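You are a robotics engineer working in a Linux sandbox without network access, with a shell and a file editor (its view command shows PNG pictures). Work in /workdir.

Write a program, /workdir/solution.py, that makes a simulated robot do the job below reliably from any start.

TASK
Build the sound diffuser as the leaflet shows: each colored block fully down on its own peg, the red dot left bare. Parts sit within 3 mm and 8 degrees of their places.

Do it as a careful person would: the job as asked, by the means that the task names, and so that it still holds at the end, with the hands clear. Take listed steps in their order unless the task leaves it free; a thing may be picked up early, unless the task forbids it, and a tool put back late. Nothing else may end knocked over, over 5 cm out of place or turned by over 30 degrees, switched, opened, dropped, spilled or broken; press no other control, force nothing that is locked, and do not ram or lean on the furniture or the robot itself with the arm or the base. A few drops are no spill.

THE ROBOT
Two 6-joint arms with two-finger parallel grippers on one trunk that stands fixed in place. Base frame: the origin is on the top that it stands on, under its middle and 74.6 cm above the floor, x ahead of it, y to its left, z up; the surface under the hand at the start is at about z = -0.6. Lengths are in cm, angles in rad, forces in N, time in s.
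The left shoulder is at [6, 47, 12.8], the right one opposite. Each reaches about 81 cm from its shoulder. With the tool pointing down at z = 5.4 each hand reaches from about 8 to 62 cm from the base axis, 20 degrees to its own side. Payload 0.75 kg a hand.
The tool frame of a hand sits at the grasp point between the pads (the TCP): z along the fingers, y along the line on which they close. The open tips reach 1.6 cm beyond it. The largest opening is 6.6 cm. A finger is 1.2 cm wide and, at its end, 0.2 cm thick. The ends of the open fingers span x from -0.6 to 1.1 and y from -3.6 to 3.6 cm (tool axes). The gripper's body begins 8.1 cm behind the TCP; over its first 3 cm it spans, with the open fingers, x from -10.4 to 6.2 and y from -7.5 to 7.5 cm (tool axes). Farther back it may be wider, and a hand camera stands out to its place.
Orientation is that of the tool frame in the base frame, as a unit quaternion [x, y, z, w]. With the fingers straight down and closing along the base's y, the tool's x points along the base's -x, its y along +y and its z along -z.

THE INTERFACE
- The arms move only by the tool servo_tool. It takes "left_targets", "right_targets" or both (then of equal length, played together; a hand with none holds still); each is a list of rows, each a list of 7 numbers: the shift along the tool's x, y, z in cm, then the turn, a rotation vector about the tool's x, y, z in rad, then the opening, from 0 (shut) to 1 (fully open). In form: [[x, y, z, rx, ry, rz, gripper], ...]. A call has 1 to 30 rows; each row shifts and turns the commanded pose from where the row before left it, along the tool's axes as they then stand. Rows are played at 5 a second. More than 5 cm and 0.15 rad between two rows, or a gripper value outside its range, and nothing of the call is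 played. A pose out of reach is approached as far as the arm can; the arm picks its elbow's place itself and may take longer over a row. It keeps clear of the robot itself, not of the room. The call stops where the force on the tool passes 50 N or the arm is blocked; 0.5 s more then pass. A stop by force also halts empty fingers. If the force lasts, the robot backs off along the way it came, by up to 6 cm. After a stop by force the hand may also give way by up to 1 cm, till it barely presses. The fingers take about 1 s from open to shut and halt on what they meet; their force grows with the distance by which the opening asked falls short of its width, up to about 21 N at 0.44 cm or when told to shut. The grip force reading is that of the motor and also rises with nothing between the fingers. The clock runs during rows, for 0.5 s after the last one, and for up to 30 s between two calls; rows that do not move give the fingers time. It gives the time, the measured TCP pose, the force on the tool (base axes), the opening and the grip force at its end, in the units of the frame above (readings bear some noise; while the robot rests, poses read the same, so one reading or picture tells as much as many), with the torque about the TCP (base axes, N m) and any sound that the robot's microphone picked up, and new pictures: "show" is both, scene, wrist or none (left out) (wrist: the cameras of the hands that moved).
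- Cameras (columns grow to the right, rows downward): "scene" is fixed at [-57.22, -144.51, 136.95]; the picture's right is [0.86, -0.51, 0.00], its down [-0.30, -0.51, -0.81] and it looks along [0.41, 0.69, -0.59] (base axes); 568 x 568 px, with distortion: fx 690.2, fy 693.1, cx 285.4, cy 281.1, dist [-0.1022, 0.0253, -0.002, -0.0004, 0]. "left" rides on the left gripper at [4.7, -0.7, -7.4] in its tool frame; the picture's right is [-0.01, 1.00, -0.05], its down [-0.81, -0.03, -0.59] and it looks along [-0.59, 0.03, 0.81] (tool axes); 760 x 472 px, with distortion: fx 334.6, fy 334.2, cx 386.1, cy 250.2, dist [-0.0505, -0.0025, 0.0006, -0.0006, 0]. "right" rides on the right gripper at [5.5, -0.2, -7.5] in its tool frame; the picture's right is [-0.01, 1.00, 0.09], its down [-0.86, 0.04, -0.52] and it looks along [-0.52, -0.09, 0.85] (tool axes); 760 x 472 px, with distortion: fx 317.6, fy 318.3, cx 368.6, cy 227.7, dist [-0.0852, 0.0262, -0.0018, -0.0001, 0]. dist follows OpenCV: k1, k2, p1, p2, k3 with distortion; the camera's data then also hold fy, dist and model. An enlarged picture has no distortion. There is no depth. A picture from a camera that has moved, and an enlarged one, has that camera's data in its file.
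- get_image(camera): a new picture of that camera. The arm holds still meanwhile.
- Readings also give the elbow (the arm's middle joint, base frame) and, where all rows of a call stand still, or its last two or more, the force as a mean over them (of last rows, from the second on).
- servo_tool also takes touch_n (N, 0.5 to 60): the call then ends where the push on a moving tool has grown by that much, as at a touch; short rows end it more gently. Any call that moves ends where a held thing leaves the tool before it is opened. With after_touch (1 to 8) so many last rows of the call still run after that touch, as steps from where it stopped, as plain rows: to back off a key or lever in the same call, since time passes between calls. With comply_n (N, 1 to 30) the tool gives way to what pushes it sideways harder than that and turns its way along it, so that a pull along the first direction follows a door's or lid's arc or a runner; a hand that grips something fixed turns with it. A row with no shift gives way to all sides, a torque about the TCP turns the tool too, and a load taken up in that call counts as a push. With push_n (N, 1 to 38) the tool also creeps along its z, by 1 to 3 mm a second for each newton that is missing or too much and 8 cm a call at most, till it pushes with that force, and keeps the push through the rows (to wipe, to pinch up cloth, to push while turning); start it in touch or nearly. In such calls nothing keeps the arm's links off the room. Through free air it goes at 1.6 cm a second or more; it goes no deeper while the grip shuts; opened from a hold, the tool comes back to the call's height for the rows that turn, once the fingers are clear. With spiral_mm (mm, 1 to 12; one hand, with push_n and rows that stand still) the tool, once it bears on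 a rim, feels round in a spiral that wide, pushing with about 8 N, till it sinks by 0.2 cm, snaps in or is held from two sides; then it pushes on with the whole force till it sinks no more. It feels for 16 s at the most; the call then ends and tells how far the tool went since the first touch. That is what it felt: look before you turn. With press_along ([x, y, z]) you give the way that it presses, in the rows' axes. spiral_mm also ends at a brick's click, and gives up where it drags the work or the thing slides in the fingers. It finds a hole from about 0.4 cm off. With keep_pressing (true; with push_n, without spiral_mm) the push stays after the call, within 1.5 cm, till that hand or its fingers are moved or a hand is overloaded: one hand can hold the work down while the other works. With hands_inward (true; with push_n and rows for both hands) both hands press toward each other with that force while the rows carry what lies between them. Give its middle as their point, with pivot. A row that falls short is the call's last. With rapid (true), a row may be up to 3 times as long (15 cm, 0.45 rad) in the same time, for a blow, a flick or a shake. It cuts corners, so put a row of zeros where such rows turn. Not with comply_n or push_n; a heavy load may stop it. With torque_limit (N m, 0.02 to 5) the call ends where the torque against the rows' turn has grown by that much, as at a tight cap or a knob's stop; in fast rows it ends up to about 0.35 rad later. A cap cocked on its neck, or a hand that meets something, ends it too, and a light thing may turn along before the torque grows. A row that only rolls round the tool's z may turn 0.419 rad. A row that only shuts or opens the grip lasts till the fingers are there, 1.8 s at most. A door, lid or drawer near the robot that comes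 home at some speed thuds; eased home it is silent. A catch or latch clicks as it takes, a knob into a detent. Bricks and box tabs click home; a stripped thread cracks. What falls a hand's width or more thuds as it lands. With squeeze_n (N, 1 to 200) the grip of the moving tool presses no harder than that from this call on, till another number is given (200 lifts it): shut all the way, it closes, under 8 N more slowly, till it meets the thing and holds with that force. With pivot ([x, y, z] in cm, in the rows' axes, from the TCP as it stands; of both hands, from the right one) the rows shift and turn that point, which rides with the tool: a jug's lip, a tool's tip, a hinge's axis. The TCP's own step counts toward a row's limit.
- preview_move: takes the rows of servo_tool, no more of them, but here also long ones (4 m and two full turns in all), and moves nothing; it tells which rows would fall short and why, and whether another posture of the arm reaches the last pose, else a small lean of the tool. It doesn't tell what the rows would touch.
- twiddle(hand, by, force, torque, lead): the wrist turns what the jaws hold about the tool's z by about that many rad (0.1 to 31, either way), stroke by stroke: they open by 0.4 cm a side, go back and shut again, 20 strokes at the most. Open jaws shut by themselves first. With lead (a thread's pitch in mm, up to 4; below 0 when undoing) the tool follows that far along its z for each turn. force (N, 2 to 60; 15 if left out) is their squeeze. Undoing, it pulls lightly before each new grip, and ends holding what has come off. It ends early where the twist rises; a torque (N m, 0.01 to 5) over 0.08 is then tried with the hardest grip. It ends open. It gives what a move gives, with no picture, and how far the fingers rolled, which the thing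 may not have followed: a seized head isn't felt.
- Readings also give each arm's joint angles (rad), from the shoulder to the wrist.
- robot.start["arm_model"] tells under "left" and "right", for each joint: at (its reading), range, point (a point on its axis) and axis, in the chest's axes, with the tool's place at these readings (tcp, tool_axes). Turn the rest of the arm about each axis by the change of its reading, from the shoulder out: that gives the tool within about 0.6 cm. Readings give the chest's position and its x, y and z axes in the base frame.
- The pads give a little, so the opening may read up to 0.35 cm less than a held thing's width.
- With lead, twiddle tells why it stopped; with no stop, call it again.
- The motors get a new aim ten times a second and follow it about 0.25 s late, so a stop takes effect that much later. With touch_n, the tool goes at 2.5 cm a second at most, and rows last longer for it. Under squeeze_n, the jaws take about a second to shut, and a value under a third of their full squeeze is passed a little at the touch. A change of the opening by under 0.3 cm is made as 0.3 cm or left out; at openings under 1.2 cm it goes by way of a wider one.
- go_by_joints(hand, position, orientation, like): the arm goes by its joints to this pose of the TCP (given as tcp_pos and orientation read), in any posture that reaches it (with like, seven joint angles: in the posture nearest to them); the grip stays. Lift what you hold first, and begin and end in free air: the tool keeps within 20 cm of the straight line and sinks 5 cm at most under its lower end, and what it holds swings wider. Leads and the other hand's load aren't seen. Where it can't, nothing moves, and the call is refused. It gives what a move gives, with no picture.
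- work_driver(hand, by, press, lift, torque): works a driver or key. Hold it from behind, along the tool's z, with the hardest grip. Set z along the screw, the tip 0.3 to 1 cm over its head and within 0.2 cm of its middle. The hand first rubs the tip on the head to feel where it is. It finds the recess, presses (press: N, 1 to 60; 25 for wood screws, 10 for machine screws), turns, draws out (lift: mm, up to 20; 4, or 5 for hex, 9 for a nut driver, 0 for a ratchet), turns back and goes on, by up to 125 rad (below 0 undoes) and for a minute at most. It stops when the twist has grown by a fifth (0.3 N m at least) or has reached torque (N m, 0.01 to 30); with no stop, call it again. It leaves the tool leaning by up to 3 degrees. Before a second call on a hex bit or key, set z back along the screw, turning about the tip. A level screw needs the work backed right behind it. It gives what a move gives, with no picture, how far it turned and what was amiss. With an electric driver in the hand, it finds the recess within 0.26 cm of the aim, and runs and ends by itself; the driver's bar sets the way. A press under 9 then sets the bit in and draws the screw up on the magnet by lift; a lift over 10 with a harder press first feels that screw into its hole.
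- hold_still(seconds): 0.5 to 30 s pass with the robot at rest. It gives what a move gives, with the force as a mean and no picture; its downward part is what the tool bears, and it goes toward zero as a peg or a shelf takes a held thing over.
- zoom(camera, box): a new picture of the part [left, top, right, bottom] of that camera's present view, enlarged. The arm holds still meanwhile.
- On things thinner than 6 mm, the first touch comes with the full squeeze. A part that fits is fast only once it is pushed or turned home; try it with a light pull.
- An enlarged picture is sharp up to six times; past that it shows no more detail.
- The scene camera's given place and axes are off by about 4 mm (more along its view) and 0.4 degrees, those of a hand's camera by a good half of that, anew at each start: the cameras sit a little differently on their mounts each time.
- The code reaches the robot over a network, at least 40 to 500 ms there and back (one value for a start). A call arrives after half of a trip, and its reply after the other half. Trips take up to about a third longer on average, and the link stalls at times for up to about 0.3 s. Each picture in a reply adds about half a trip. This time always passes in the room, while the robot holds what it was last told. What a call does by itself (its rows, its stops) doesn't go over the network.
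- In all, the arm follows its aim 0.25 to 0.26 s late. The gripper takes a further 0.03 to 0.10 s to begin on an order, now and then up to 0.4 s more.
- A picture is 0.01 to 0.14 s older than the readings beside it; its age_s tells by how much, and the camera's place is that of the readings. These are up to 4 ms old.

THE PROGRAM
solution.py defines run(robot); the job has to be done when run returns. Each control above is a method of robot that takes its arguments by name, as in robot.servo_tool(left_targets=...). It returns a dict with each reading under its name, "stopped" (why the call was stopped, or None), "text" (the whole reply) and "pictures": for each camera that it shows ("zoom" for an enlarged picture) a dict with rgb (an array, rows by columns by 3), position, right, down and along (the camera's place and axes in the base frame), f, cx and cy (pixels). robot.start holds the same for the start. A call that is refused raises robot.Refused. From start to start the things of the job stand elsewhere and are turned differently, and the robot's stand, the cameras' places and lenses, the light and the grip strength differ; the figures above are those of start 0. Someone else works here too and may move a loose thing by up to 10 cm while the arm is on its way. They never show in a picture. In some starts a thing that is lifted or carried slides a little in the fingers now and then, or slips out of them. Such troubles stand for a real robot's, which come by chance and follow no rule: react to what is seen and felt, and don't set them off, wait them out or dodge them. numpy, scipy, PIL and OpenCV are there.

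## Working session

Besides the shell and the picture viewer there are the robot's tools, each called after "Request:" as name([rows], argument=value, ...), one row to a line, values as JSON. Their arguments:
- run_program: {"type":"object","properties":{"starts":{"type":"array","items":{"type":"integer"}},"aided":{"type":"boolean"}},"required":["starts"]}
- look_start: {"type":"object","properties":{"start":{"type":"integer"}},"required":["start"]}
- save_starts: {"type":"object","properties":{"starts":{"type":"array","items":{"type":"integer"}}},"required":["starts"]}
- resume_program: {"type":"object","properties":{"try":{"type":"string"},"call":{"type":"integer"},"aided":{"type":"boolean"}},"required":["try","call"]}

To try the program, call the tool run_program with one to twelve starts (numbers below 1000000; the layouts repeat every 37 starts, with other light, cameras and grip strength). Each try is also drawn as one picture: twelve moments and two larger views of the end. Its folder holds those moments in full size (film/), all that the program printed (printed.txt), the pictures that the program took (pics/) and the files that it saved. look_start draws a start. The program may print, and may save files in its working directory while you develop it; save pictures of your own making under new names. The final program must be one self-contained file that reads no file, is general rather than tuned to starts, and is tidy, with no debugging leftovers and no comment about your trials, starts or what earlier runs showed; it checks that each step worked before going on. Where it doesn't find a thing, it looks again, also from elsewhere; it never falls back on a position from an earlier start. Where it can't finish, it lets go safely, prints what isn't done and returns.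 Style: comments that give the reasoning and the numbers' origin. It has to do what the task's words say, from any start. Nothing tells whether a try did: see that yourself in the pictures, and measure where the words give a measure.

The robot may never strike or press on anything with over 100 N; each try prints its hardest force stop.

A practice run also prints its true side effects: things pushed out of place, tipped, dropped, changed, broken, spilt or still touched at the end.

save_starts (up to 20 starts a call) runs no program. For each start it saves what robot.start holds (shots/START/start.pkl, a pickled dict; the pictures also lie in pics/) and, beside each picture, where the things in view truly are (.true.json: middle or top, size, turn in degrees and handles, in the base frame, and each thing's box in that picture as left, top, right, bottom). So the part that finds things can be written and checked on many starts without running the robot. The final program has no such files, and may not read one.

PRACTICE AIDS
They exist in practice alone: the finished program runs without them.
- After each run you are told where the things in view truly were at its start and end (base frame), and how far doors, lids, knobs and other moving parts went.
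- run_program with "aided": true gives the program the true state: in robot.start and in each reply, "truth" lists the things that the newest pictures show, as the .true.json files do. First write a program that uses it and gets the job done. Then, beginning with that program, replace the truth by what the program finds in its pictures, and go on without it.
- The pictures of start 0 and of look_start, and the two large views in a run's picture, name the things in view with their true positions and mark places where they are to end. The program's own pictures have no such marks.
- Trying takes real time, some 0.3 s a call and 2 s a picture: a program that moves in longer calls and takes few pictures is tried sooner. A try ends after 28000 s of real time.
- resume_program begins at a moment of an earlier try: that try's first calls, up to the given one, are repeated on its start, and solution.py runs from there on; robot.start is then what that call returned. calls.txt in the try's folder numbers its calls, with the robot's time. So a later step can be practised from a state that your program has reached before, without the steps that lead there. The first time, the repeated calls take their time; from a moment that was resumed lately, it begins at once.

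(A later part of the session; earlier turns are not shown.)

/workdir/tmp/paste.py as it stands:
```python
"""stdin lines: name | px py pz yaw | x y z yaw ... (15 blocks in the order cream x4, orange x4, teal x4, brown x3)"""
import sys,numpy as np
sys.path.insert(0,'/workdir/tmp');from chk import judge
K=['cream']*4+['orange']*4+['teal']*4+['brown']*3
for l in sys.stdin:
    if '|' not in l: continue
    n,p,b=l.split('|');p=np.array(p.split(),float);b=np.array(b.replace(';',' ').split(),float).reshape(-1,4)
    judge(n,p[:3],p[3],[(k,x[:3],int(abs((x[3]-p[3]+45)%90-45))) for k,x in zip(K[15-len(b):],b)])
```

View /workdir/tmp/a.png

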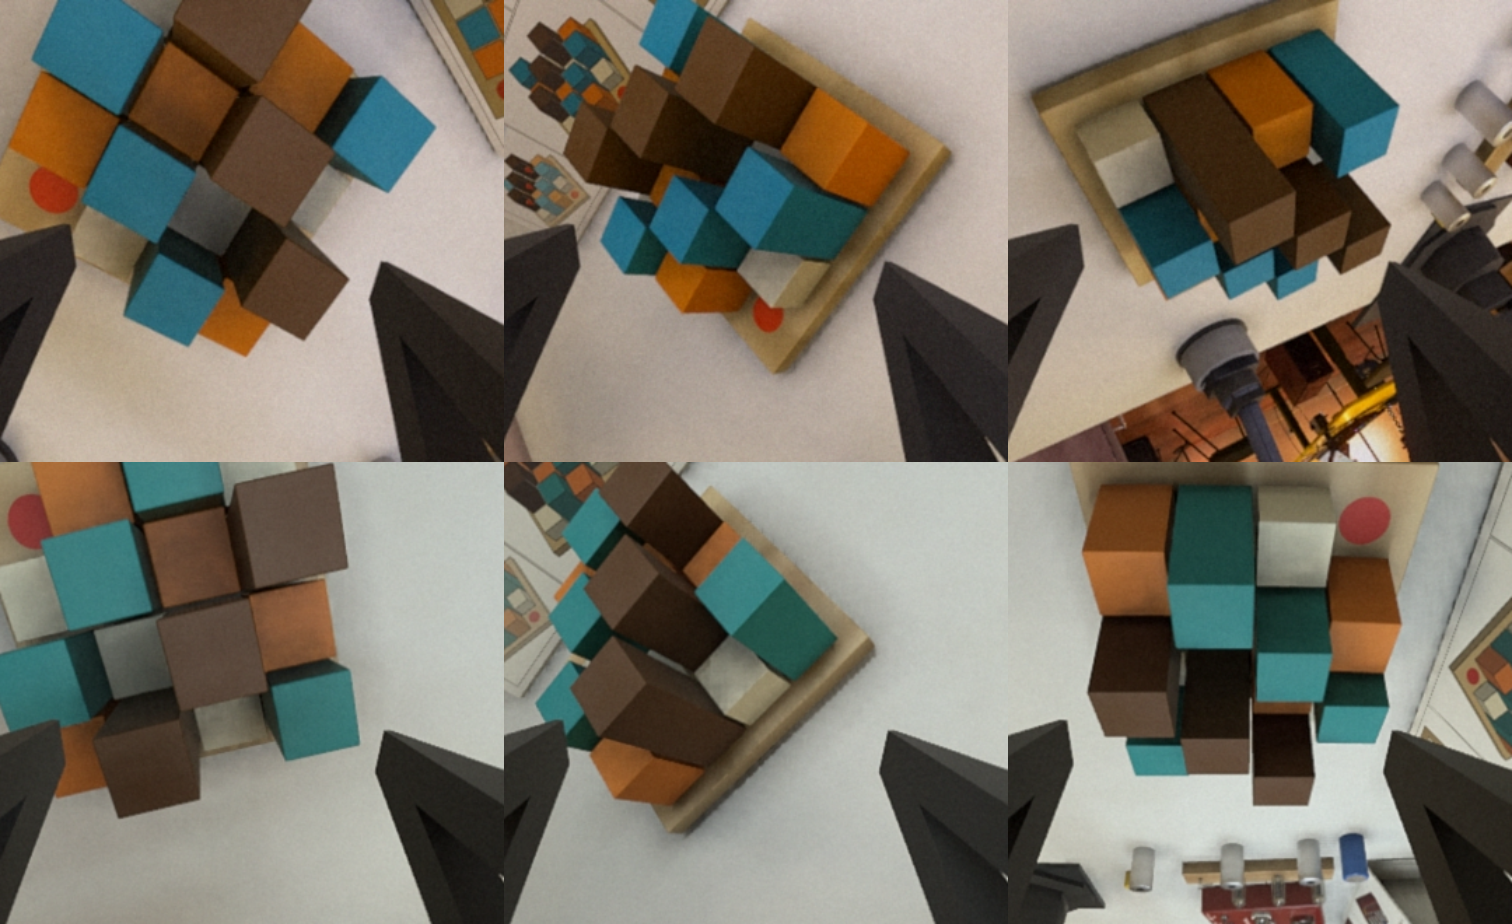

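Request:
run_program(starts=[2047,2048,2049,2050,2051,2052,2053,2054,2055,2056,2057,2058])

```text
start 2047: the program ran to its end; ended at 1077 s after 675 calls; force stops 0; side effects: none; picture: runs/033_start2047/film.png
truly, at the start (base frame, cm): diffuser panel middle [35.7, 7.9, 1.1], turned -90.0 degrees; cream block middle [12.5, 19.2, 1.1], turned 105.0 degrees; cream block middle [18.0, -21.9, 1.1], turned 145.0 degrees; cream block middle [16.3, -1.5, 1.1], turned 92.0 degrees; cream block middle [28.7, 36.3, 1.1], turned -24.0 degrees; orange block middle [31.6, 23.3, 2.3], turned 94.0 degrees; orange block middle [56.5, 33.9, 2.3], turned -76.0 degrees; orange block middle [31.3, -9.5, 2.3], turned -91.0 degrees; orange block middle [40.9, -17.9, 2.3], turned -140.0 degrees; teal block middle [46.9, 26.3, 3.5], turned -96.0 degrees; teal block middle [44.0, 35.8, 3.5], turned -65.0 degrees; teal block middle [52.9, 19.6, 3.5], turned -83.0 degrees; teal block middle [37.9, -10.3, 3.5], turned -156.0 degrees; brown block middle [53.2, -16.1, 4.7], turned -133.0 degrees; brown block middle [43.3, -6.9, 4.7], turned -118.0 degrees; brown block middle [49.6, 0.6, 4.7], turned 110.0 degrees
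truly, at the end (base frame, cm): diffuser panel middle [35.4, 7.9, 1.1], turned -89.0 degrees; cream block middle [41.5, 10.0, 3.1], turned 1.0 degrees; cream block middle [37.4, 5.9, 3.1], turned 1.0 degrees; cream block middle [29.2, 14.0, 3.1], turned -89.0 degrees; cream block middle [33.4, 1.8, 3.1], turned -179.0 degrees; orange block middle [37.3, 14.0, 4.3], turned 91.0 degrees; orange block middle [41.5, 1.9, 4.3], turned 91.0 degrees; orange block middle [33.3, 9.9, 4.3], turned 1.0 degrees; orange block middle [29.3, 5.8, 4.3], turned 1.0 degrees; teal block middle [33.4, 5.9, 5.5], turned 1.0 degrees; teal block middle [29.2, 9.9, 5.5], turned -180.0 degrees; teal block middle [41.3, 14.1, 5.6], turned 1.0 degrees; teal block middle [37.5, 1.9, 5.5], turned -179.0 degrees; brown block middle [33.3, 14.0, 6.7], turned -89.0 degrees; brown block middle [41.5, 6.0, 6.7], turned -179.0 degrees; brown block middle [37.4, 10.0, 6.7], turned 90.0 degrees
The diffuser is built.

start 2048: the program ran to its end; ended at 953 s after 609 calls; force stops 0; side effects: none; picture: runs/033_start2048/film.png
truly, at the start (base frame, cm): diffuser panel middle [29.3, 13.7, 1.4], turned -88.0 degrees; cream block middle [12.8, 11.3, 1.5], turned -24.0 degrees; cream block middle [4.6, -10.2, 1.5], turned -174.0 degrees; cream block middle [9.8, -1.7, 1.5], turned 109.0 degrees; cream block middle [5.3, 33.4, 1.5], turned -171.0 degrees; orange block middle [15.2, 27.6, 2.7], turned -173.0 degrees; orange block middle [37.3, -2.8, 2.7], turned -75.0 degrees; orange block middle [27.7, -10.8, 2.7], turned -7.0 degrees; orange block middle [22.6, 41.1, 2.7], turned -7.0 degrees; teal block middle [40.9, -18.1, 3.9], turned 135.0 degrees; teal block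 middle [15.4, -10.8, 3.9], turned 105.0 degrees; teal block middle [40.2, -8.4, 3.9], turned -106.0 degrees; teal block middle [26.3, -2.6, 3.9], turned -121.0 degrees; brown block middle [42.8, 15.9, 5.0], turned 26.0 degrees; brown block middle [41.0, 32.6, 5.0], turned -103.0 degrees; brown block middle [33.2, 31.9, 5.0], turned -87.0 degrees
truly, at the end (base frame, cm): diffuser panel middle [29.3, 13.7, 1.4], turned -88.0 degrees; cream block middle [35.3, 15.9, 3.5], turned 2.0 degrees; cream block middle [27.4, 7.5, 3.5], turned -178.0 degrees; cream block middle [31.3, 11.7, 3.5], turned -178.0 degrees; cream block middle [23.0, 19.6, 3.5], turned -178.0 degrees; orange block middle [23.2, 11.5, 4.7], turned 92.0 degrees; orange block middle [35.6, 7.8, 4.7], turned -88.0 degrees; orange block middle [27.2, 15.7, 4.7], turned -178.0 degrees; orange block middle [31.1, 19.9, 4.7], turned 92.0 degrees; teal block middle [31.5, 7.6, 5.9], turned 1.0 degrees; teal block middle [27.2, 11.6, 5.9], turned -178.0 degrees; teal block middle [23.1, 15.6, 5.9], turned -88.0 degrees; teal block middle [35.2, 20.0, 5.9], turned 92.0 degrees; brown block middle [27.0, 19.8, 7.1], turned 92.0 degrees; brown block middle [31.2, 15.8, 7.1], turned -179.0 degrees; brown block middle [35.5, 11.8, 7.1], turned -178.0 degrees
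The diffuser is built.

start 2049: the program ran to its end; ended at 1024 s after 597 calls; force stops 0; side effects: none; picture: runs/033_start2049/film.png
truly, at the start (base frame, cm): diffuser panel middle [25.2, 8.3, 1.1], turned 172.0 degrees; cream block middle [22.0, 26.5, 1.2], turned 82.0 degrees; cream block middle [24.2, -11.1, 1.2], turned -90.0 degrees; cream block middle [23.5, -18.6, 1.2], turned 112.0 degrees; cream block middle [33.2, 30.4, 1.2], turned 87.0 degrees; orange block middle [40.4, 35.6, 2.5], turned -130.0 degrees; orange block middle [45.9, 5.5, 2.5], turned -18.0 degrees; orange block middle [33.1, 22.2, 2.5], turned -95.0 degrees; orange block middle [45.7, -1.4, 2.5], turned -85.0 degrees; teal block middle [48.3, 20.0, 3.8], turned -22.0 degrees; teal block middle [31.8, -16.5, 3.8], turned -132.0 degrees; teal block middle [33.6, -7.4, 3.8], turned 81.0 degrees; teal block middle [51.2, 32.7, 3.8], turned 150.0 degrees; brown block middle [37.7, -22.6, 5.2], turned 147.0 degrees; brown block middle [41.1, -7.6, 5.2], turned -98.0 degrees; brown block middle [46.3, -14.4, 5.2], turned -88.0 degrees
truly, at the end (base frame, cm): diffuser panel middle [25.0, 8.3, 1.1], turned 172.0 degrees; cream block middle [18.6, 11.5, 3.4], turned -98.0 degrees; cream block middle [26.3, 1.2, 3.4], turned 82.0 degrees; cream block middle [22.5, 6.3, 3.5], turned 82.0 degrees; cream block middle [32.7, 14.1, 3.5], turned -98.0 degrees; orange block middle [23.7, 15.3, 4.8], turned 172.0 degrees; orange block middle [31.5, 5.1, 4.7], turned -98.0 degrees; orange block middle [17.4, 2.5, 4.7], turned 82.0 degrees; orange block middle [27.6, 10.2, 4.7], turned -8.0 degrees; teal block middle [23.1, 10.8, 6.1], turned -98.0 degrees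; teal block middle [30.8, 0.6, 6.1], turned 82.0 degrees; teal block middle [18.0, 6.9, 6.1], turned -8.0 degrees; teal block middle [28.2, 14.7, 6.1], turned 82.0 degrees; brown block middle [21.9, 1.8, 7.4], turned -98.0 degrees; brown block middle [27.0, 5.7, 7.4], turned -8.0 degrees; brown block middle [32.1, 9.6, 7.4], turned -98.0 degrees
Looking again: the orange block is not where it was
The diffuser is built.

start 2050: the program ran to its end; ended at 1577 s after 903 calls; force stops 0; side effects: none; picture: runs/033_start2050/film.png
truly, at the start (base frame, cm): diffuser panel middle [38.5, 7.6, 1.7], turned -93.0 degrees; cream block middle [17.7, 27.2, 1.8], turned -75.0 degrees; cream block middle [22.3, -11.4, 1.8], turned -33.0 degrees; cream block middle [21.6, 10.3, 1.8], turned 65.0 degrees; cream block middle [28.2, 37.4, 1.8], turned 39.0 degrees; orange block middle [28.0, 26.4, 3.1], turned -80.0 degrees; orange block middle [51.8, 41.8, 3.1], turned 45.0 degrees; orange block middle [39.6, -8.7, 3.1], turned -90.0 degrees; orange block middle [41.6, 43.0, 3.1], turned -5.0 degrees; teal block middle [36.9, 29.5, 4.4], turned 107.0 degrees; teal block middle [43.4, -19.1, 4.4], turned 56.0 degrees; teal block middle [33.5, -6.6, 4.4], turned -13.0 degrees; teal block middle [48.6, 36.0, 4.4], turned -41.0 degrees; brown block middle [30.4, -19.0, 5.7], turned 177.0 degrees; brown block middle [56.3, -15.4, 5.7], turned -80.0 degrees; brown block middle [47.9, -12.5, 5.7], turned -100.0 degrees
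truly, at the end (base frame, cm): diffuser panel middle [38.5, 7.6, 1.7], turned -93.0 degrees; cream block middle [45.4, 9.5, 4.0], turned 178.0 degrees; cream block middle [36.0, 1.0, 4.0], turned 87.0 degrees; cream block middle [32.1, 14.7, 4.0], turned -3.0 degrees; cream block middle [40.7, 5.2, 4.0], turned 88.0 degrees; orange block middle [41.1, 14.2, 5.3], turned -93.0 degrees; orange block middle [31.7, 5.7, 5.3], turned 87.0 degrees; orange block middle [45.0, 0.5, 5.4], turned -93.0 degrees; orange block middle [36.4, 10.0, 5.3], turned -3.0 degrees; teal block middle [36.2, 5.5, 6.6], turned -3.0 degrees; teal block middle [31.9, 10.2, 6.6], turned 177.0 degrees; teal block middle [40.5, 0.8, 6.6], turned 87.0 degrees; teal block middle [45.6, 14.0, 6.6], turned -93.0 degrees; brown block middle [36.6, 14.5, 7.9], turned 177.0 degrees; brown block middle [45.2, 5.0, 7.9], turned -2.0 degrees; brown block middle [40.9, 9.7, 7.9], turned -2.0 degrees
Looking again: the orange block is not where it was
The diffuser is built.

start 2051: the program ran to its end; ended at 1471 s after 791 calls; force stops 0; side effects: none; picture: runs/033_start2051/film.png
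truly, at the start (base frame, cm): diffuser panel middle [33.2, 7.6, 1.2], turned -96.0 degrees; cream block middle [16.5, 29.1, 1.3], turned -120.0 degrees; cream block middle [12.4, -18.5, 1.3], turned -57.0 degrees; cream block middle [32.9, -20.6, 1.3], turned 117.0 degrees; cream block middle [20.6, 35.1, 1.3], turned 142.0 degrees; orange block middle [50.1, -22.5, 2.5], turned -80.0 degrees; orange block middle [40.8, -25.8, 2.5], turned -75.0 degrees; orange block middle [33.0, -8.0, 2.5], turned -86.0 degrees; orange block middle [41.1, 39.1, 2.5], turned -133.0 degrees; teal block middle [29.8, 26.3, 3.6], turned -88.0 degrees; teal block middle [47.8, 20.6, 3.6], turned -24.0 degrees; teal block middle [40.0, -9.9, 3.6], turned -137.0 degrees; teal block middle [50.6, 36.4, 3.6], turned -33.0 degrees; brown block middle [48.0, -13.9, 4.8], turned -37.0 degrees; brown block middle [46.9, -4.0, 4.8], turned 100.0 degrees; brown block middle [40.5, 27.1, 4.8], turned -99.0 degrees
truly, at the end (base frame, cm): diffuser panel middle [33.2, 7.6, 1.2], turned -96.0 degrees; cream block middle [35.1, 5.4, 3.3], turned 84.0 degrees; cream block middle [30.6, 1.7, 3.3], turned 84.0 degrees; cream block middle [27.8, 14.4, 3.3], turned -95.0 degrees; cream block middle [39.6, 9.0, 3.3], turned -96.0 degrees; orange block middle [38.7, 0.9, 4.5], turned 84.0 degrees; orange block middle [35.9, 13.5, 4.5], turned -95.0 degrees; orange block middle [26.9, 6.2, 4.5], turned -96.0 degrees; orange block middle [31.4, 9.9, 4.5], turned -96.0 degrees; teal block middle [40.0, 13.1, 5.6], turned 174.0 degrees; teal block middle [34.6, 1.3, 5.7], turned -6.0 degrees; teal block middle [31.1, 5.8, 5.7], turned -6.0 degrees; teal block middle [27.3, 10.3, 5.6], turned -6.0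 degrees; brown block middle [39.2, 4.9, 6.8], turned 84.0 degrees; brown block middle [35.5, 9.5, 6.8], turned 174.0 degrees; brown block middle [31.8, 14.0, 6.8], turned 174.0 degrees
The diffuser is built.

start 2052: the program ran to its end; ended at 1012 s after 599 calls; force stops 0; side effects: none; picture: runs/033_start2052/film.png
truly, at the start (base frame, cm): diffuser panel middle [33.5, 12.3, 1.4], turned 165.0 degrees; cream block middle [16.5, 29.2, 1.5], turned -101.0 degrees; cream block middle [10.3, -8.3, 1.5], turned -169.0 degrees; cream block middle [13.3, 8.1, 1.5], turned 127.0 degrees; cream block middle [9.7, 31.8, 1.5], turned -171.0 degrees; orange block middle [27.7, 30.8, 2.9], turned -165.0 degrees; orange block middle [25.5, -11.8, 2.9], turned -63.0 degrees; orange block middle [31.2, -4.6, 2.9], turned -95.0 degrees; orange block middle [32.0, 40.4, 2.9], turned 140.0 degrees; teal block middle [37.7, 29.6, 4.2], turned -91.0 degrees; teal block middle [36.1, -17.2, 4.2], turned 158.0 degrees; teal block middle [45.1, -2.8, 4.2], turned 86.0 degrees; teal block middle [44.7, -10.6, 4.2], turned -139.0 degrees; brown block middle [44.3, 27.6, 5.5], turned -114.0 degrees; brown block middle [41.7, 43.5, 5.5], turned -101.0 degrees; brown block middle [38.1, -6.4, 5.5], turned -90.0 degrees
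truly, at the end (base frame, cm): diffuser panel middle [33.1, 12.7, 1.4], turned 164.0 degrees; cream block middle [41.5, 17.5, 3.8], turned 164.0 degrees; cream block middle [30.2, 11.1, 3.8], turned -16.0 degrees; cream block middle [33.4, 5.5, 3.8], turned 164.0 degrees; cream block middle [27.0, 16.8, 3.8], turned 75.0 degrees; orange block middle [24.6, 7.9, 5.1], turned 75.0 degrees; orange block middle [35.9, 14.3, 5.1], turned -16.0 degrees; orange block middle [39.1, 8.6, 5.2], turned -106.0 degrees; orange block middle [32.7, 19.9, 5.1], turned -16.0 degrees; teal block middle [25.8, 12.3, 6.5], turned -16.0 degrees; teal block middle [31.4, 15.5, 6.5], turned -106.0 degrees; teal block middle [37.1, 18.6, 6.5], turned -106.0 degrees; teal block middle [37.8, 4.2, 6.5], turned 165.0 degrees; brown block middle [34.6, 9.9, 7.8], turned 74.0 degrees; brown block middle [28.9, 6.7, 7.8], turned 74.0 degrees; brown block middle [40.2, 13.1, 7.8], turned -16.0 degrees
Looking again: stopped in row 6 (left hand): the held thing left the tool; the commanded pose is now the measured one
The diffuser is built.

start 2053: the program ran to its end; ended at 1104 s after 700 calls; force stops 0; side effects: none; picture: runs/033_start2053/film.png
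truly, at the start (base frame, cm): diffuser panel middle [39.0, 4.9, 1.4], turned -94.0 degrees; cream block middle [23.8, 13.4, 1.5], turned -48.0 degrees; cream block middle [24.5, -24.0, 1.5], turned -173.0 degrees; cream block middle [26.2, -9.3, 1.5], turned -113.0 degrees; cream block middle [5.1, 13.5, 1.5], turned 124.0 degrees; orange block middle [23.2, 7.1, 2.6], turned 176.0 degrees; orange block middle [32.7, -19.4, 2.6], turned 15.0 degrees; orange block middle [22.7, -2.4, 2.6], turned -72.0 degrees; orange block middle [46.7, -10.0, 2.6], turned 137.0 degrees; teal block middle [42.7, 29.8, 3.8], turned -39.0 degrees; teal block middle [54.6, -23.2, 3.8], turned 124.0 degrees; teal block middle [40.7, -10.2, 3.8], turned -1.0 degrees; teal block middle [33.9, 21.5, 3.8], turned 103.0 degrees; brown block middle [42.0, 22.6, 5.0], turned -82.0 degrees; brown block middle [65.5, -12.2, 5.0], turned 105.0 degrees; brown block middle [35.0, 37.0, 5.0], turned -98.0 degrees
truly, at the end (base frame, cm): diffuser panel middle [38.7, 4.3, 1.4], turned -93.0 degrees; cream block middle [44.8, 5.9, 3.5], turned 87.0 degrees; cream block middle [33.1, 10.6, 3.4], turned -3.0 degrees; cream block middle [36.3, -1.6, 3.4], turned -3.0 degrees; cream block middle [40.5, 2.2, 3.4], turned 87.0 degrees; orange block middle [41.0, 10.2, 4.6], turned -93.0 degrees; orange block middle [44.3, -2.0, 4.6], turned 87.0 degrees; orange block middle [36.8, 6.4, 4.6], turned -93.0 degrees; orange block middle [32.6, 2.6, 4.6], turned 87.0 degrees; teal block middle [36.6, 2.4, 5.8], turned 87.0 degrees; teal block middle [40.3, -1.8, 5.8], turned 177.0 degrees; teal block middle [32.8, 6.6, 5.8], turned -3.0 degrees; teal block middle [45.0, 9.9, 5.7], turned -3.0 degrees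; brown block middle [37.0, 10.4, 6.9], turned -3.0 degrees; brown block middle [40.7, 6.2, 6.9], turned 87.0 degrees; brown block middle [44.6, 2.0, 6.9], turned 87.0 degrees
Looking again: the cream block is not where it was
The diffuser is built.

start 2054: the program ran to its end; ended at 979 s after 558 calls; force stops 0; side effects: none; picture: runs/033_start2054/film.png
truly, at the start (base frame, cm): diffuser panel middle [36.2, 5.7, 1.3], turned -95.0 degrees; cream block middle [10.4, 11.0, 1.4], turned 73.0 degrees; cream block middle [12.0, -0.3, 1.4], turned 41.0 degrees; cream block middle [20.6, -2.3, 1.4], turned -92.0 degrees; cream block middle [17.1, 25.2, 1.4], turned -92.0 degrees; orange block middle [49.2, -23.2, 2.7], turned -102.0 degrees; orange block middle [33.0, 20.9, 2.7], turned -12.0 degrees; orange block middle [28.5, -7.6, 2.7], turned 106.0 degrees; orange block middle [29.9, 29.2, 2.7], turned 99.0 degrees; teal block middle [38.7, 38.8, 4.0], turned 7.0 degrees; teal block middle [33.6, -22.4, 4.0], turned 178.0 degrees; teal block middle [28.2, -13.8, 4.0], turned -79.0 degrees; teal block middle [46.3, 22.8, 4.0], turned -169.0 degrees; brown block middle [40.6, 21.4, 5.3], turned -84.0 degrees; brown block middle [45.6, -17.2, 5.3], turned -143.0 degrees; brown block middle [36.2, -10.5, 5.3], turned 159.0 degrees
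truly, at the end (base frame, cm): diffuser panel middle [35.9, 5.7, 1.3], turned -94.0 degrees; cream block middle [37.9, 3.3, 3.6], turned 85.0 degrees; cream block middle [42.7, 7.4, 3.6], turned 176.0 degrees; cream block middle [33.1, -0.8, 3.6], turned 175.0 degrees; cream block middle [29.8, 12.8, 3.6], turned -95.0 degrees; orange block middle [29.1, 4.0, 4.9], turned -94.0 degrees; orange block middle [38.6, 12.1, 4.9], turned -95.0 degrees; orange block middle [33.8, 8.0, 4.9], turned -94.0 degrees; orange block middle [42.0, -1.5, 4.9], turned -4.0 degrees; teal block middle [29.4, 8.5, 6.2], turned 86.0 degrees; teal block middle [37.5, -1.2, 6.2], turned -94.0 degrees; teal block middle [43.0, 11.8, 6.2], turned -4.0 degrees; teal block middle [33.5, 3.7, 6.2], turned 175.0 degrees; brown block middle [34.2, 12.5, 7.4], turned 86.0 degrees; brown block middle [38.2, 7.7, 7.4], turned -4.0 degrees; brown block middle [42.3, 3.0, 7.5], turned 176.0 degrees
The diffuser is built.

start 2055: the program ran to its end; ended at 1079 s after 658 calls; force stops 0; side effects: none; picture: runs/033_start2055/film.png
truly, at the start (base frame, cm): diffuser panel middle [38.8, 8.2, 1.6], turned -87.0 degrees; cream block middle [12.0, 9.9, 1.7], turned 152.0 degrees; cream block middle [7.8, -7.4, 1.7], turned 103.0 degrees; cream block middle [29.0, -8.8, 1.7], turned -40.0 degrees; cream block middle [34.1, 37.7, 1.7], turned -78.0 degrees; orange block middle [27.6, 22.7, 3.0], turned -148.0 degrees; orange block middle [31.7, -19.5, 3.0], turned -108.0 degrees; orange block middle [34.5, -12.6, 3.0], turned -87.0 degrees; orange block middle [48.1, 32.5, 3.0], turned -103.0 degrees; teal block middle [37.5, 25.0, 4.2], turned -114.0 degrees; teal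 block middle [41.0, -22.3, 4.2], turned 18.0 degrees; teal block middle [42.9, -14.2, 4.2], turned 132.0 degrees; teal block middle [47.6, -19.8, 4.2], turned 168.0 degrees; brown block middle [47.7, 23.7, 5.5], turned 5.0 degrees; brown block middle [42.0, 30.1, 5.5], turned 91.0 degrees; brown block middle [46.8, -7.9, 5.5], turned -62.0 degrees
truly, at the end (base frame, cm): diffuser panel middle [38.7, 8.2, 1.6], turned -86.0 degrees; cream block middle [45.0, 10.8, 3.8], turned 4.0 degrees; cream block middle [36.9, 1.6, 3.8], turned 93.0 degrees; cream block middle [31.9, 14.2, 3.8], turned 94.0 degrees; cream block middle [40.9, 6.2, 3.8], turned 94.0 degrees; orange block middle [40.4, 14.8, 5.1], turned -177.0 degrees; orange block middle [45.4, 2.2, 5.1], turned 3.0 degrees; orange block middle [32.4, 5.7, 5.1], turned -177.0 degrees; orange block middle [36.4, 10.2, 5.1], turned -176.0 degrees; teal block middle [44.7, 15.0, 6.3], turned 4.0 degrees; teal block middle [32.1, 9.9, 6.3], turned -177.0 degrees; teal block middle [41.2, 1.9, 6.3], turned 93.0 degrees; teal block middle [36.7, 5.9, 6.3], turned -86.0 degrees; brown block middle [36.1, 14.5, 7.6], turned 94.0 degrees; brown block middle [45.2, 6.5, 7.6], turned 4.0 degrees; brown block middle [40.7, 10.5, 7.6], turned -176.0 degrees
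The diffuser is built.

start 2056: the program ran to its end; ended at 1042 s after 579 calls; force stops 0; side effects: none; picture: runs/033_start2056/film.png
truly, at the start (base frame, cm): diffuser panel middle [31.9, 10.8, 1.0], turned 2.0 degrees; cream block middle [27.0, 31.4, 1.1], turned -79.0 degrees; cream block middle [19.4, -17.6, 1.1], turned -75.0 degrees; cream block middle [16.0, 1.1, 1.1], turned -113.0 degrees; cream block middle [15.0, 31.0, 1.1], turned 32.0 degrees; orange block middle [39.8, -6.0, 2.4], turned -90.0 degrees; orange block middle [33.6, -14.7, 2.4], turned -146.0 degrees; orange block middle [33.6, -4.7, 2.4], turned -92.0 degrees; orange block middle [51.0, 33.7, 2.4], turned 66.0 degrees; teal block middle [48.3, -7.9, 3.7], turned 2.0 degrees; teal block middle [53.2, 21.9, 3.7], turned -98.0 degrees; teal block middle [40.5, -13.6, 3.7], turned -99.0 degrees; teal block middle [31.8, 39.0, 3.7], turned 147.0 degrees; brown block middle [34.1, 27.4, 5.0], turned 170.0 degrees; brown block middle [52.3, -26.9, 5.0], turned -22.0 degrees; brown block middle [38.6, 32.5, 5.0], turned -131.0 degrees
truly, at the end (base frame, cm): diffuser panel middle [31.8, 10.8, 1.0], turned 2.0 degrees; cream block middle [34.0, 13.2, 3.3], turned 2.0 degrees; cream block middle [25.3, 3.8, 3.3], turned 2.0 degrees; cream block middle [29.3, 17.5, 3.3], turned 2.0 degrees; cream block middle [38.7, 8.8, 3.3], turned 2.0 degrees; orange block middle [34.3, 4.1, 4.6], turned -88.0 degrees; orange block middle [29.6, 8.5, 4.6], turned 2.0 degrees; orange block middle [25.0, 12.8, 4.6], turned 92.0 degrees; orange block middle [38.3, 17.9, 4.6], turned 92.0 degrees; teal block middle [38.5, 13.4, 5.9], turned -88.0 degrees; teal block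 middle [34.1, 8.7, 5.9], turned -88.0 degrees; teal block middle [29.9, 3.9, 6.0], turned 92.0 degrees; teal block middle [24.8, 17.3, 5.9], turned 92.0 degrees; brown block middle [29.5, 13.0, 7.2], turned -88.0 degrees; brown block middle [25.2, 8.2, 7.2], turned 93.0 degrees; brown block middle [33.8, 17.7, 7.2], turned -87.0 degrees
Looking again: the cream block is not where it was
The diffuser is built.

start 2057: the program ran to its end; ended at 1203 s after 693 calls; force stops 0; side effects: none; picture: runs/033_start2057/film.png
truly, at the start (base frame, cm): diffuser panel middle [38.6, 9.1, 1.1], turned -93.0 degrees; cream block middle [10.0, 20.5, 1.3], turned 19.0 degrees; cream block middle [20.7, -11.2, 1.3], turned 82.0 degrees; cream block middle [19.6, 9.8, 1.3], turned -50.0 degrees; cream block middle [24.7, 39.1, 1.3], turned 126.0 degrees; orange block middle [43.1, -17.0, 2.6], turned -107.0 degrees; orange block middle [35.2, -14.2, 2.6], turned 14.0 degrees; orange block middle [34.0, -7.5, 2.6], turned 124.0 degrees; orange block middle [32.2, 36.7, 2.6], turned -94.0 degrees; teal block middle [47.1, -10.1, 3.9], turned -19.0 degrees; teal block middle [32.9, 27.8, 3.9], turned -111.0 degrees; teal block middle [41.7, -6.8, 3.9], turned -104.0 degrees; teal block middle [43.0, 35.0, 3.9], turned 33.0 degrees; brown block middle [48.1, 28.4, 5.3], turned 174.0 degrees; brown block middle [54.5, -15.3, 5.3], turned 106.0 degrees; brown block middle [41.4, 26.3, 5.3], turned 14.0 degrees
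truly, at the end (base frame, cm): diffuser panel middle [38.6, 9.1, 1.1], turned -93.0 degrees; cream block middle [36.0, 2.3, 3.5], turned -93.0 degrees; cream block middle [40.8, 6.7, 3.5], turned 177.0 degrees; cream block middle [32.0, 16.4, 3.5], turned 177.0 degrees; cream block middle [45.6, 11.1, 3.5], turned -3.0 degrees; orange block middle [45.2, 1.9, 4.9], turned -93.0 degrees; orange block middle [31.6, 7.1, 4.9], turned 87.0 degrees; orange block middle [36.5, 11.5, 4.9], turned -92.0 degrees; orange block middle [41.2, 15.9, 4.9], turned 88.0 degrees; teal block middle [36.2, 6.9, 6.2], turned 88.0 degrees; teal block middle [45.8, 15.7, 6.2], turned 87.0 degrees; teal block middle [40.6, 2.1, 6.2], turned -93.0 degrees; teal block middle [31.8, 11.7, 6.2], turned -3.0 degrees; brown block middle [41.0, 11.3, 7.5], turned 88.0 degrees; brown block middle [45.4, 6.5, 7.5], turned -4.0 degrees; brown block middle [36.6, 16.1, 7.6], turned -92.0 degrees
The diffuser is built.

start 2058: the program ran to its end; ended at 1099 s after 570 calls; force stops 0; side effects: none; picture: runs/033_start2058/film.png
truly, at the start (base frame, cm): diffuser panel middle [35.1, 3.1, 1.6], turned -83.0 degrees; cream block middle [12.1, 18.7, 1.7], turned 52.0 degrees; cream block middle [20.5, -20.8, 1.7], turned 66.0 degrees; cream block middle [15.6, -1.2, 1.7], turned -76.0 degrees; cream block middle [19.0, 34.2, 1.7], turned 145.0 degrees; orange block middle [43.1, 20.2, 2.9], turned 140.0 degrees; orange block middle [43.0, -24.4, 2.9], turned 64.0 degrees; orange block middle [40.5, -14.8, 2.9], turned 26.0 degrees; orange block middle [33.8, -21.2, 2.9], turned 101.0 degrees; teal block middle [29.3, 18.8, 4.2], turned 156.0 degrees; teal block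 middle [40.8, 28.8, 4.2], turned 61.0 degrees; teal block middle [50.1, -22.5, 4.2], turned 76.0 degrees; teal block middle [39.7, 38.7, 4.2], turned 128.0 degrees; brown block middle [34.1, 25.4, 5.4], turned -8.0 degrees; brown block middle [32.0, -12.5, 5.4], turned 0.0 degrees; brown block middle [46.2, -11.3, 5.4], turned -61.0 degrees
truly, at the end (base frame, cm): diffuser panel middle [34.9, 3.1, 1.6], turned -83.0 degrees; cream block middle [41.0, 6.0, 3.8], turned -83.0 degrees; cream block middle [37.3, 1.2, 3.8], turned -173.0 degrees; cream block middle [33.5, -3.6, 3.8], turned 97.0 degrees; cream block middle [27.6, 8.7, 3.8], turned 97.0 degrees; orange block middle [36.2, 9.8, 5.0], turned 97.0 degrees; orange block middle [32.4, 4.9, 5.0], turned -173.0 degrees; orange block middle [28.7, 0.1, 5.0], turned 97.0 degrees; orange block middle [42.1, -2.5, 5.0], turned -173.0 degrees; teal block middle [28.2, 4.4, 6.3], turned 7.0 degrees; teal block middle [33.0, 0.7, 6.3], turned -83.0 degrees; teal block middle [37.8, -3.1, 6.3], turned 7.0 degrees; teal block middle [40.4, 10.3, 6.3], turned 7.0 degrees; brown block middle [31.9, 9.2, 7.5], turned 7.0 degrees; brown block middle [41.4, 1.8, 7.5], turned 97.0 degrees; brown block middle [36.7, 5.5, 7.5], turned -172.0 degrees
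The diffuser is built.
```

```bash
cd /workdir && md5sum solution.py runs/033_start2058/solution.py && python3 tmp/paste.py <<'E'
2047|35.4 7.9 1.1 -89|41.5 10.0 3.1 1;37.4 5.9 3.1 1;29.2 14.0 3.1 -89;33.4 1.8 3.1 -179;37.3 14.0 4.3 91;41.5 1.9 4.3 91;33.3 9.9 4.3 1;29.3 5.8 4.3 1;33.4 5.9 5.5 1;29.2 9.9 5.5 -180;41.3 14.1 5.6 1;37.5 1.9 5.5 -179;33.3 14.0 6.7 -89;41.5 6.0 6.7 -179;37.4 10.0 6.7 90
2048|29.3 13.7 1.4 -88|35.3 15.9 3.5 2;27.4 7.5 3.5 -178;31.3 11.7 3.5 -178;23.0 19.6 3.5 -178;23.2 11.5 4.7 92;35.6 7.8 4.7 -88;27.2 15.7 4.7 -178;31.1 19.9 4.7 92;31.5 7.6 5.9 1;27.2 11.6 5.9 -178;23.1 15.6 5.9 -88;35.2 20.0 5.9 92;27.0 19.8 7.1 92;31.2 15.8 7.1 -179;35.5 11.8 7.1 -178
2049|25.0 8.3 1.1 172|18.6 11.5 3.4 -98;26.3 1.2 3.4 82;22.5 6.3 3.5 82;32.7 14.1 3.5 -98;23.7 15.3 4.8 172;31.5 5.1 4.7 -98;17.4 2.5 4.7 82;27.6 10.2 4.7 -8;23.1 10.8 6.1 -98;30.8 0.6 6.1 82;18.0 6.9 6.1 -8;28.2 14.7 6.1 82;21.9 1.8 7.4 -98;27.0 5.7 7.4 -8;32.1 9.6 7.4 -98
2050|38.5 7.6 1.7 -93|45.4 9.5 4.0 178;36.0 1.0 4.0 87;32.1 14.7 4.0 -3;40.7 5.2 4.0 88;41.1 14.2 5.3 -93;31.7 5.7 5.3 87;45.0 0.5 5.4 -93;36.4 10.0 5.3 -3;36.2 5.5 6.6 -3;31.9 10.2 6.6 177;40.5 0.8 6.6 87;45.6 14.0 6.6 -93;36.6 14.5 7.9 177;45.2 5.0 7.9 -2;40.9 9.7 7.9 -2
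2051|33.2 7.6 1.2 -96|35.1 5.4 3.3 84;30.6 1.7 3.3 84;27.8 14.4 3.3 -95;39.6 9.0 3.3 -96;38.7 0.9 4.5 84;35.9 13.5 4.5 -95;26.9 6.2 4.5 -96;31.4 9.9 4.5 -96;40.0 13.1 5.6 174;34.6 1.3 5.7 -6;31.1 5.8 5.7 -6;27.3 10.3 5.6 -6;39.2 4.9 6.8 84;35.5 9.5 6.8 174;31.8 14.0 6.8 174
2052|33.1 12.7 1.4 164|41.5 17.5 3.8 164;30.2 11.1 3.8 -16;33.4 5.5 3.8 164;27.0 16.8 3.8 75;24.6 7.9 5.1 75;35.9 14.3 5.1 -16;39.1 8.6 5.2 -106;32.7 19.9 5.1 -16;25.8 12.3 6.5 -16;31.4 15.5 6.5 -106;37.1 18.6 6.5 -106;37.8 4.2 6.5 165;34.6 9.9 7.8 74;28.9 6.7 7.8 74;40.2 13.1 7.8 -16
2053|38.7 4.3 1.4 -93|44.8 5.9 3.5 87;33.1 10.6 3.4 -3;36.3 -1.6 3.4 -3;40.5 2.2 3.4 87;41.0 10.2 4.6 -93;44.3 -2.0 4.6 87;36.8 6.4 4.6 -93;32.6 2.6 4.6 87;36.6 2.4 5.8 87;40.3 -1.8 5.8 177;32.8 6.6 5.8 -3;45.0 9.9 5.7 -3;37.0 10.4 6.9 -3;40.7 6.2 6.9 87;44.6 2.0 6.9 87
2054|35.9 5.7 1.3 -94|37.9 3.3 3.6 85;42.7 7.4 3.6 176;33.1 -0.8 3.6 175;29.8 12.8 3.6 -95;29.1 4.0 4.9 -94;38.6 12.1 4.9 -95;33.8 8.0 4.9 -94;42.0 -1.5 4.9 -4;29.4 8.5 6.2 86;37.5 -1.2 6.2 -94;43.0 11.8 6.2 -4;33.5 3.7 6.2 175;34.2 12.5 7.4 86;38.2 7.7 7.4 -4;42.3 3.0 7.5 176
2055|38.7 8.2 1.6 -86|45.0 10.8 3.8 4;36.9 1.6 3.8 93;31.9 14.2 3.8 94;40.9 6.2 3.8 94;40.4 14.8 5.1 -177;45.4 2.2 5.1 3;32.4 5.7 5.1 -177;36.4 10.2 5.1 -176;44.7 15.0 6.3 4;32.1 9.9 6.3 -177;41.2 1.9 6.3 93;36.7 5.9 6.3 -86;36.1 14.5 7.6 94;45.2 6.5 7.6 4;40.7 10.5 7.6 -176
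2056|31.8 10.8 1.0 2|34.0 13.2 3.3 2;25.3 3.8 3.3 2;29.3 17.5 3.3 2;38.7 8.8 3.3 2;34.3 4.1 4.6 -88;29.6 8.5 4.6 2;25.0 12.8 4.6 92;38.3 17.9 4.6 92;38.5 13.4 5.9 -88;34.1 8.7 5.9 -88;29.9 3.9 6.0 92;24.8 17.3 5.9 92;29.5 13.0 7.2 -88;25.2 8.2 7.2 93;33.8 17.7 7.2 -87
2057|38.6 9.1 1.1 -93|36.0 2.3 3.5 -93;40.8 6.7 3.5 177;32.0 16.4 3.5 177;45.6 11.1 3.5 -3;45.2 1.9 4.9 -93;31.6 7.1 4.9 87;36.5 11.5 4.9 -92;41.2 15.9 4.9 88;36.2 6.9 6.2 88;45.8 15.7 6.2 87;40.6 2.1 6.2 -93;31.8 11.7 6.2 -3;41.0 11.3 7.5 88;45.4 6.5 7.5 -4;36.6 16.1 7.6 -92
2058|34.9 3.1 1.6 -83|41.0 6.0 3.8 -83;37.3 1.2 3.8 -173;33.5 -3.6 3.8 97;27.6 8.7 3.8 97;36.2 9.8 5.0 97;32.4 4.9 5.0 -173;28.7 0.1 5.0 97;42.1 -2.5 5.0 -173;28.2 4.4 6.3 7;33.0 0.7 6.3 -83;37.8 -3.1 6.3 7;40.4 10.3 6.3 7;31.9 9.2 7.5 7;41.4 1.8 7.5 97;36.7 5.5 7.5 -172
E
grep -H "Looking again" runs/03[23]_*/printed.txt | cut -c10-100; sed -n '300,302p' runs/033_start2052/calls.txt | cut -c1-200; grep -ci "thud" runs/03[23]_*/calls.txt | grep -v ':0'
```

```text
4c10743d0bf117f41ee2499cabaa0137  solution.py
4c10743d0bf117f41ee2499cabaa0137  runs/033_start2058/solution.py
2047 15 CBOTTOBCOTCB.CTO OK worst 0.14 cream[0 0] maxz 0.07 tilt [0, 1, 1] top3 [0.12 0.12 0.14]
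2048 15 CBOTTOBCOTCB.CTO OK worst 0.11 teal[2 1] maxz 0.04 tilt [0, 1, 1] top3 [0.1  0.1  0.11]
2049 15 CBOTTOBCOTCB.CTO OK worst 0.13 teal[3 2] maxz 0.07 tilt [0, 0, 0] top3 [0.12 0.12 0.13]
2050 15 CBOTTOBCOTCB.CTO OK worst 0.15 orange[3 3] maxz 0.09 tilt [1, 1, 1] top3 [0.1  0.12 0.15]
2051 15 CBOTTOBCOTCB.CTO OK worst 0.15 teal[2 1] maxz 0.03 tilt [0, 1, 1] top3 [0.11 0.13 0.15]
2052 15 CBOTTOBCOTCB.CTO OK worst 0.17 brown[0 1] maxz 0.11 tilt [1, 1, 1] top3 [0.14 0.16 0.17]
2053 15 CBOTTOBCOTCB.CTO OK worst 0.11 brown[1 2] maxz 0.06 tilt [0, 0, 0] top3 [0.09 0.09 0.11]
2054 15 CBOTTOBCOTCB.CTO OK worst 0.15 teal[3 2] maxz 0.06 tilt [1, 1, 1] top3 [0.1  0.11 0.15]
2055 15 CBOTTOBCOTCB.CTO OK worst 0.15 orange[3 3] maxz 0.05 tilt [1, 1, 1] top3 [0.08 0.1  0.15]
2056 15 CBOTTOBCOTCB.CTO OK worst 0.13 teal[1 0] maxz 0.07 tilt [0, 1, 1] top3 [0.1  0.12 0.13]
2057 15 CBOTTOBCOTCB.CTO OK worst 0.14 orange[1 1] maxz 0.10 tilt [1, 1, 1] top3 [0.1  0.1  0.14]
2058 15 CBOTTOBCOTCB.CTO OK worst 0.18 brown[2 3] maxz -0.00 tilt [0, 0, 1] top3 [0.1  0.13 0.18]
start2035/printed.txt:Looking again: the cream block is not where it was
start2035/printed.txt:Looking again: the arm was held up
start2038/printed.txt:Looking again: the orange block is not where it was
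start2039/printed.txt:Looking again: the orange block is not where it was
start2044/printed.txt:Looking again: the orange block is not where it was
start2046/printed.txt:Looking again: the cream block is not where it was
start2049/printed.txt:Looking again: the orange block is not where it was
start2050/printed.txt:Looking again: the orange block is not where it was
start2052/printed.txt:Looking again: stopped in row 6 (left hand): the held thing left the 
start2053/printed.txt:Looking again: the cream block is not where it was
start2056/printed.txt:Looking again: the cream block is not where it was
300 492.1 s servo_tool
301 495.9 s servo_tool
302 497.1 s servo_tool
```

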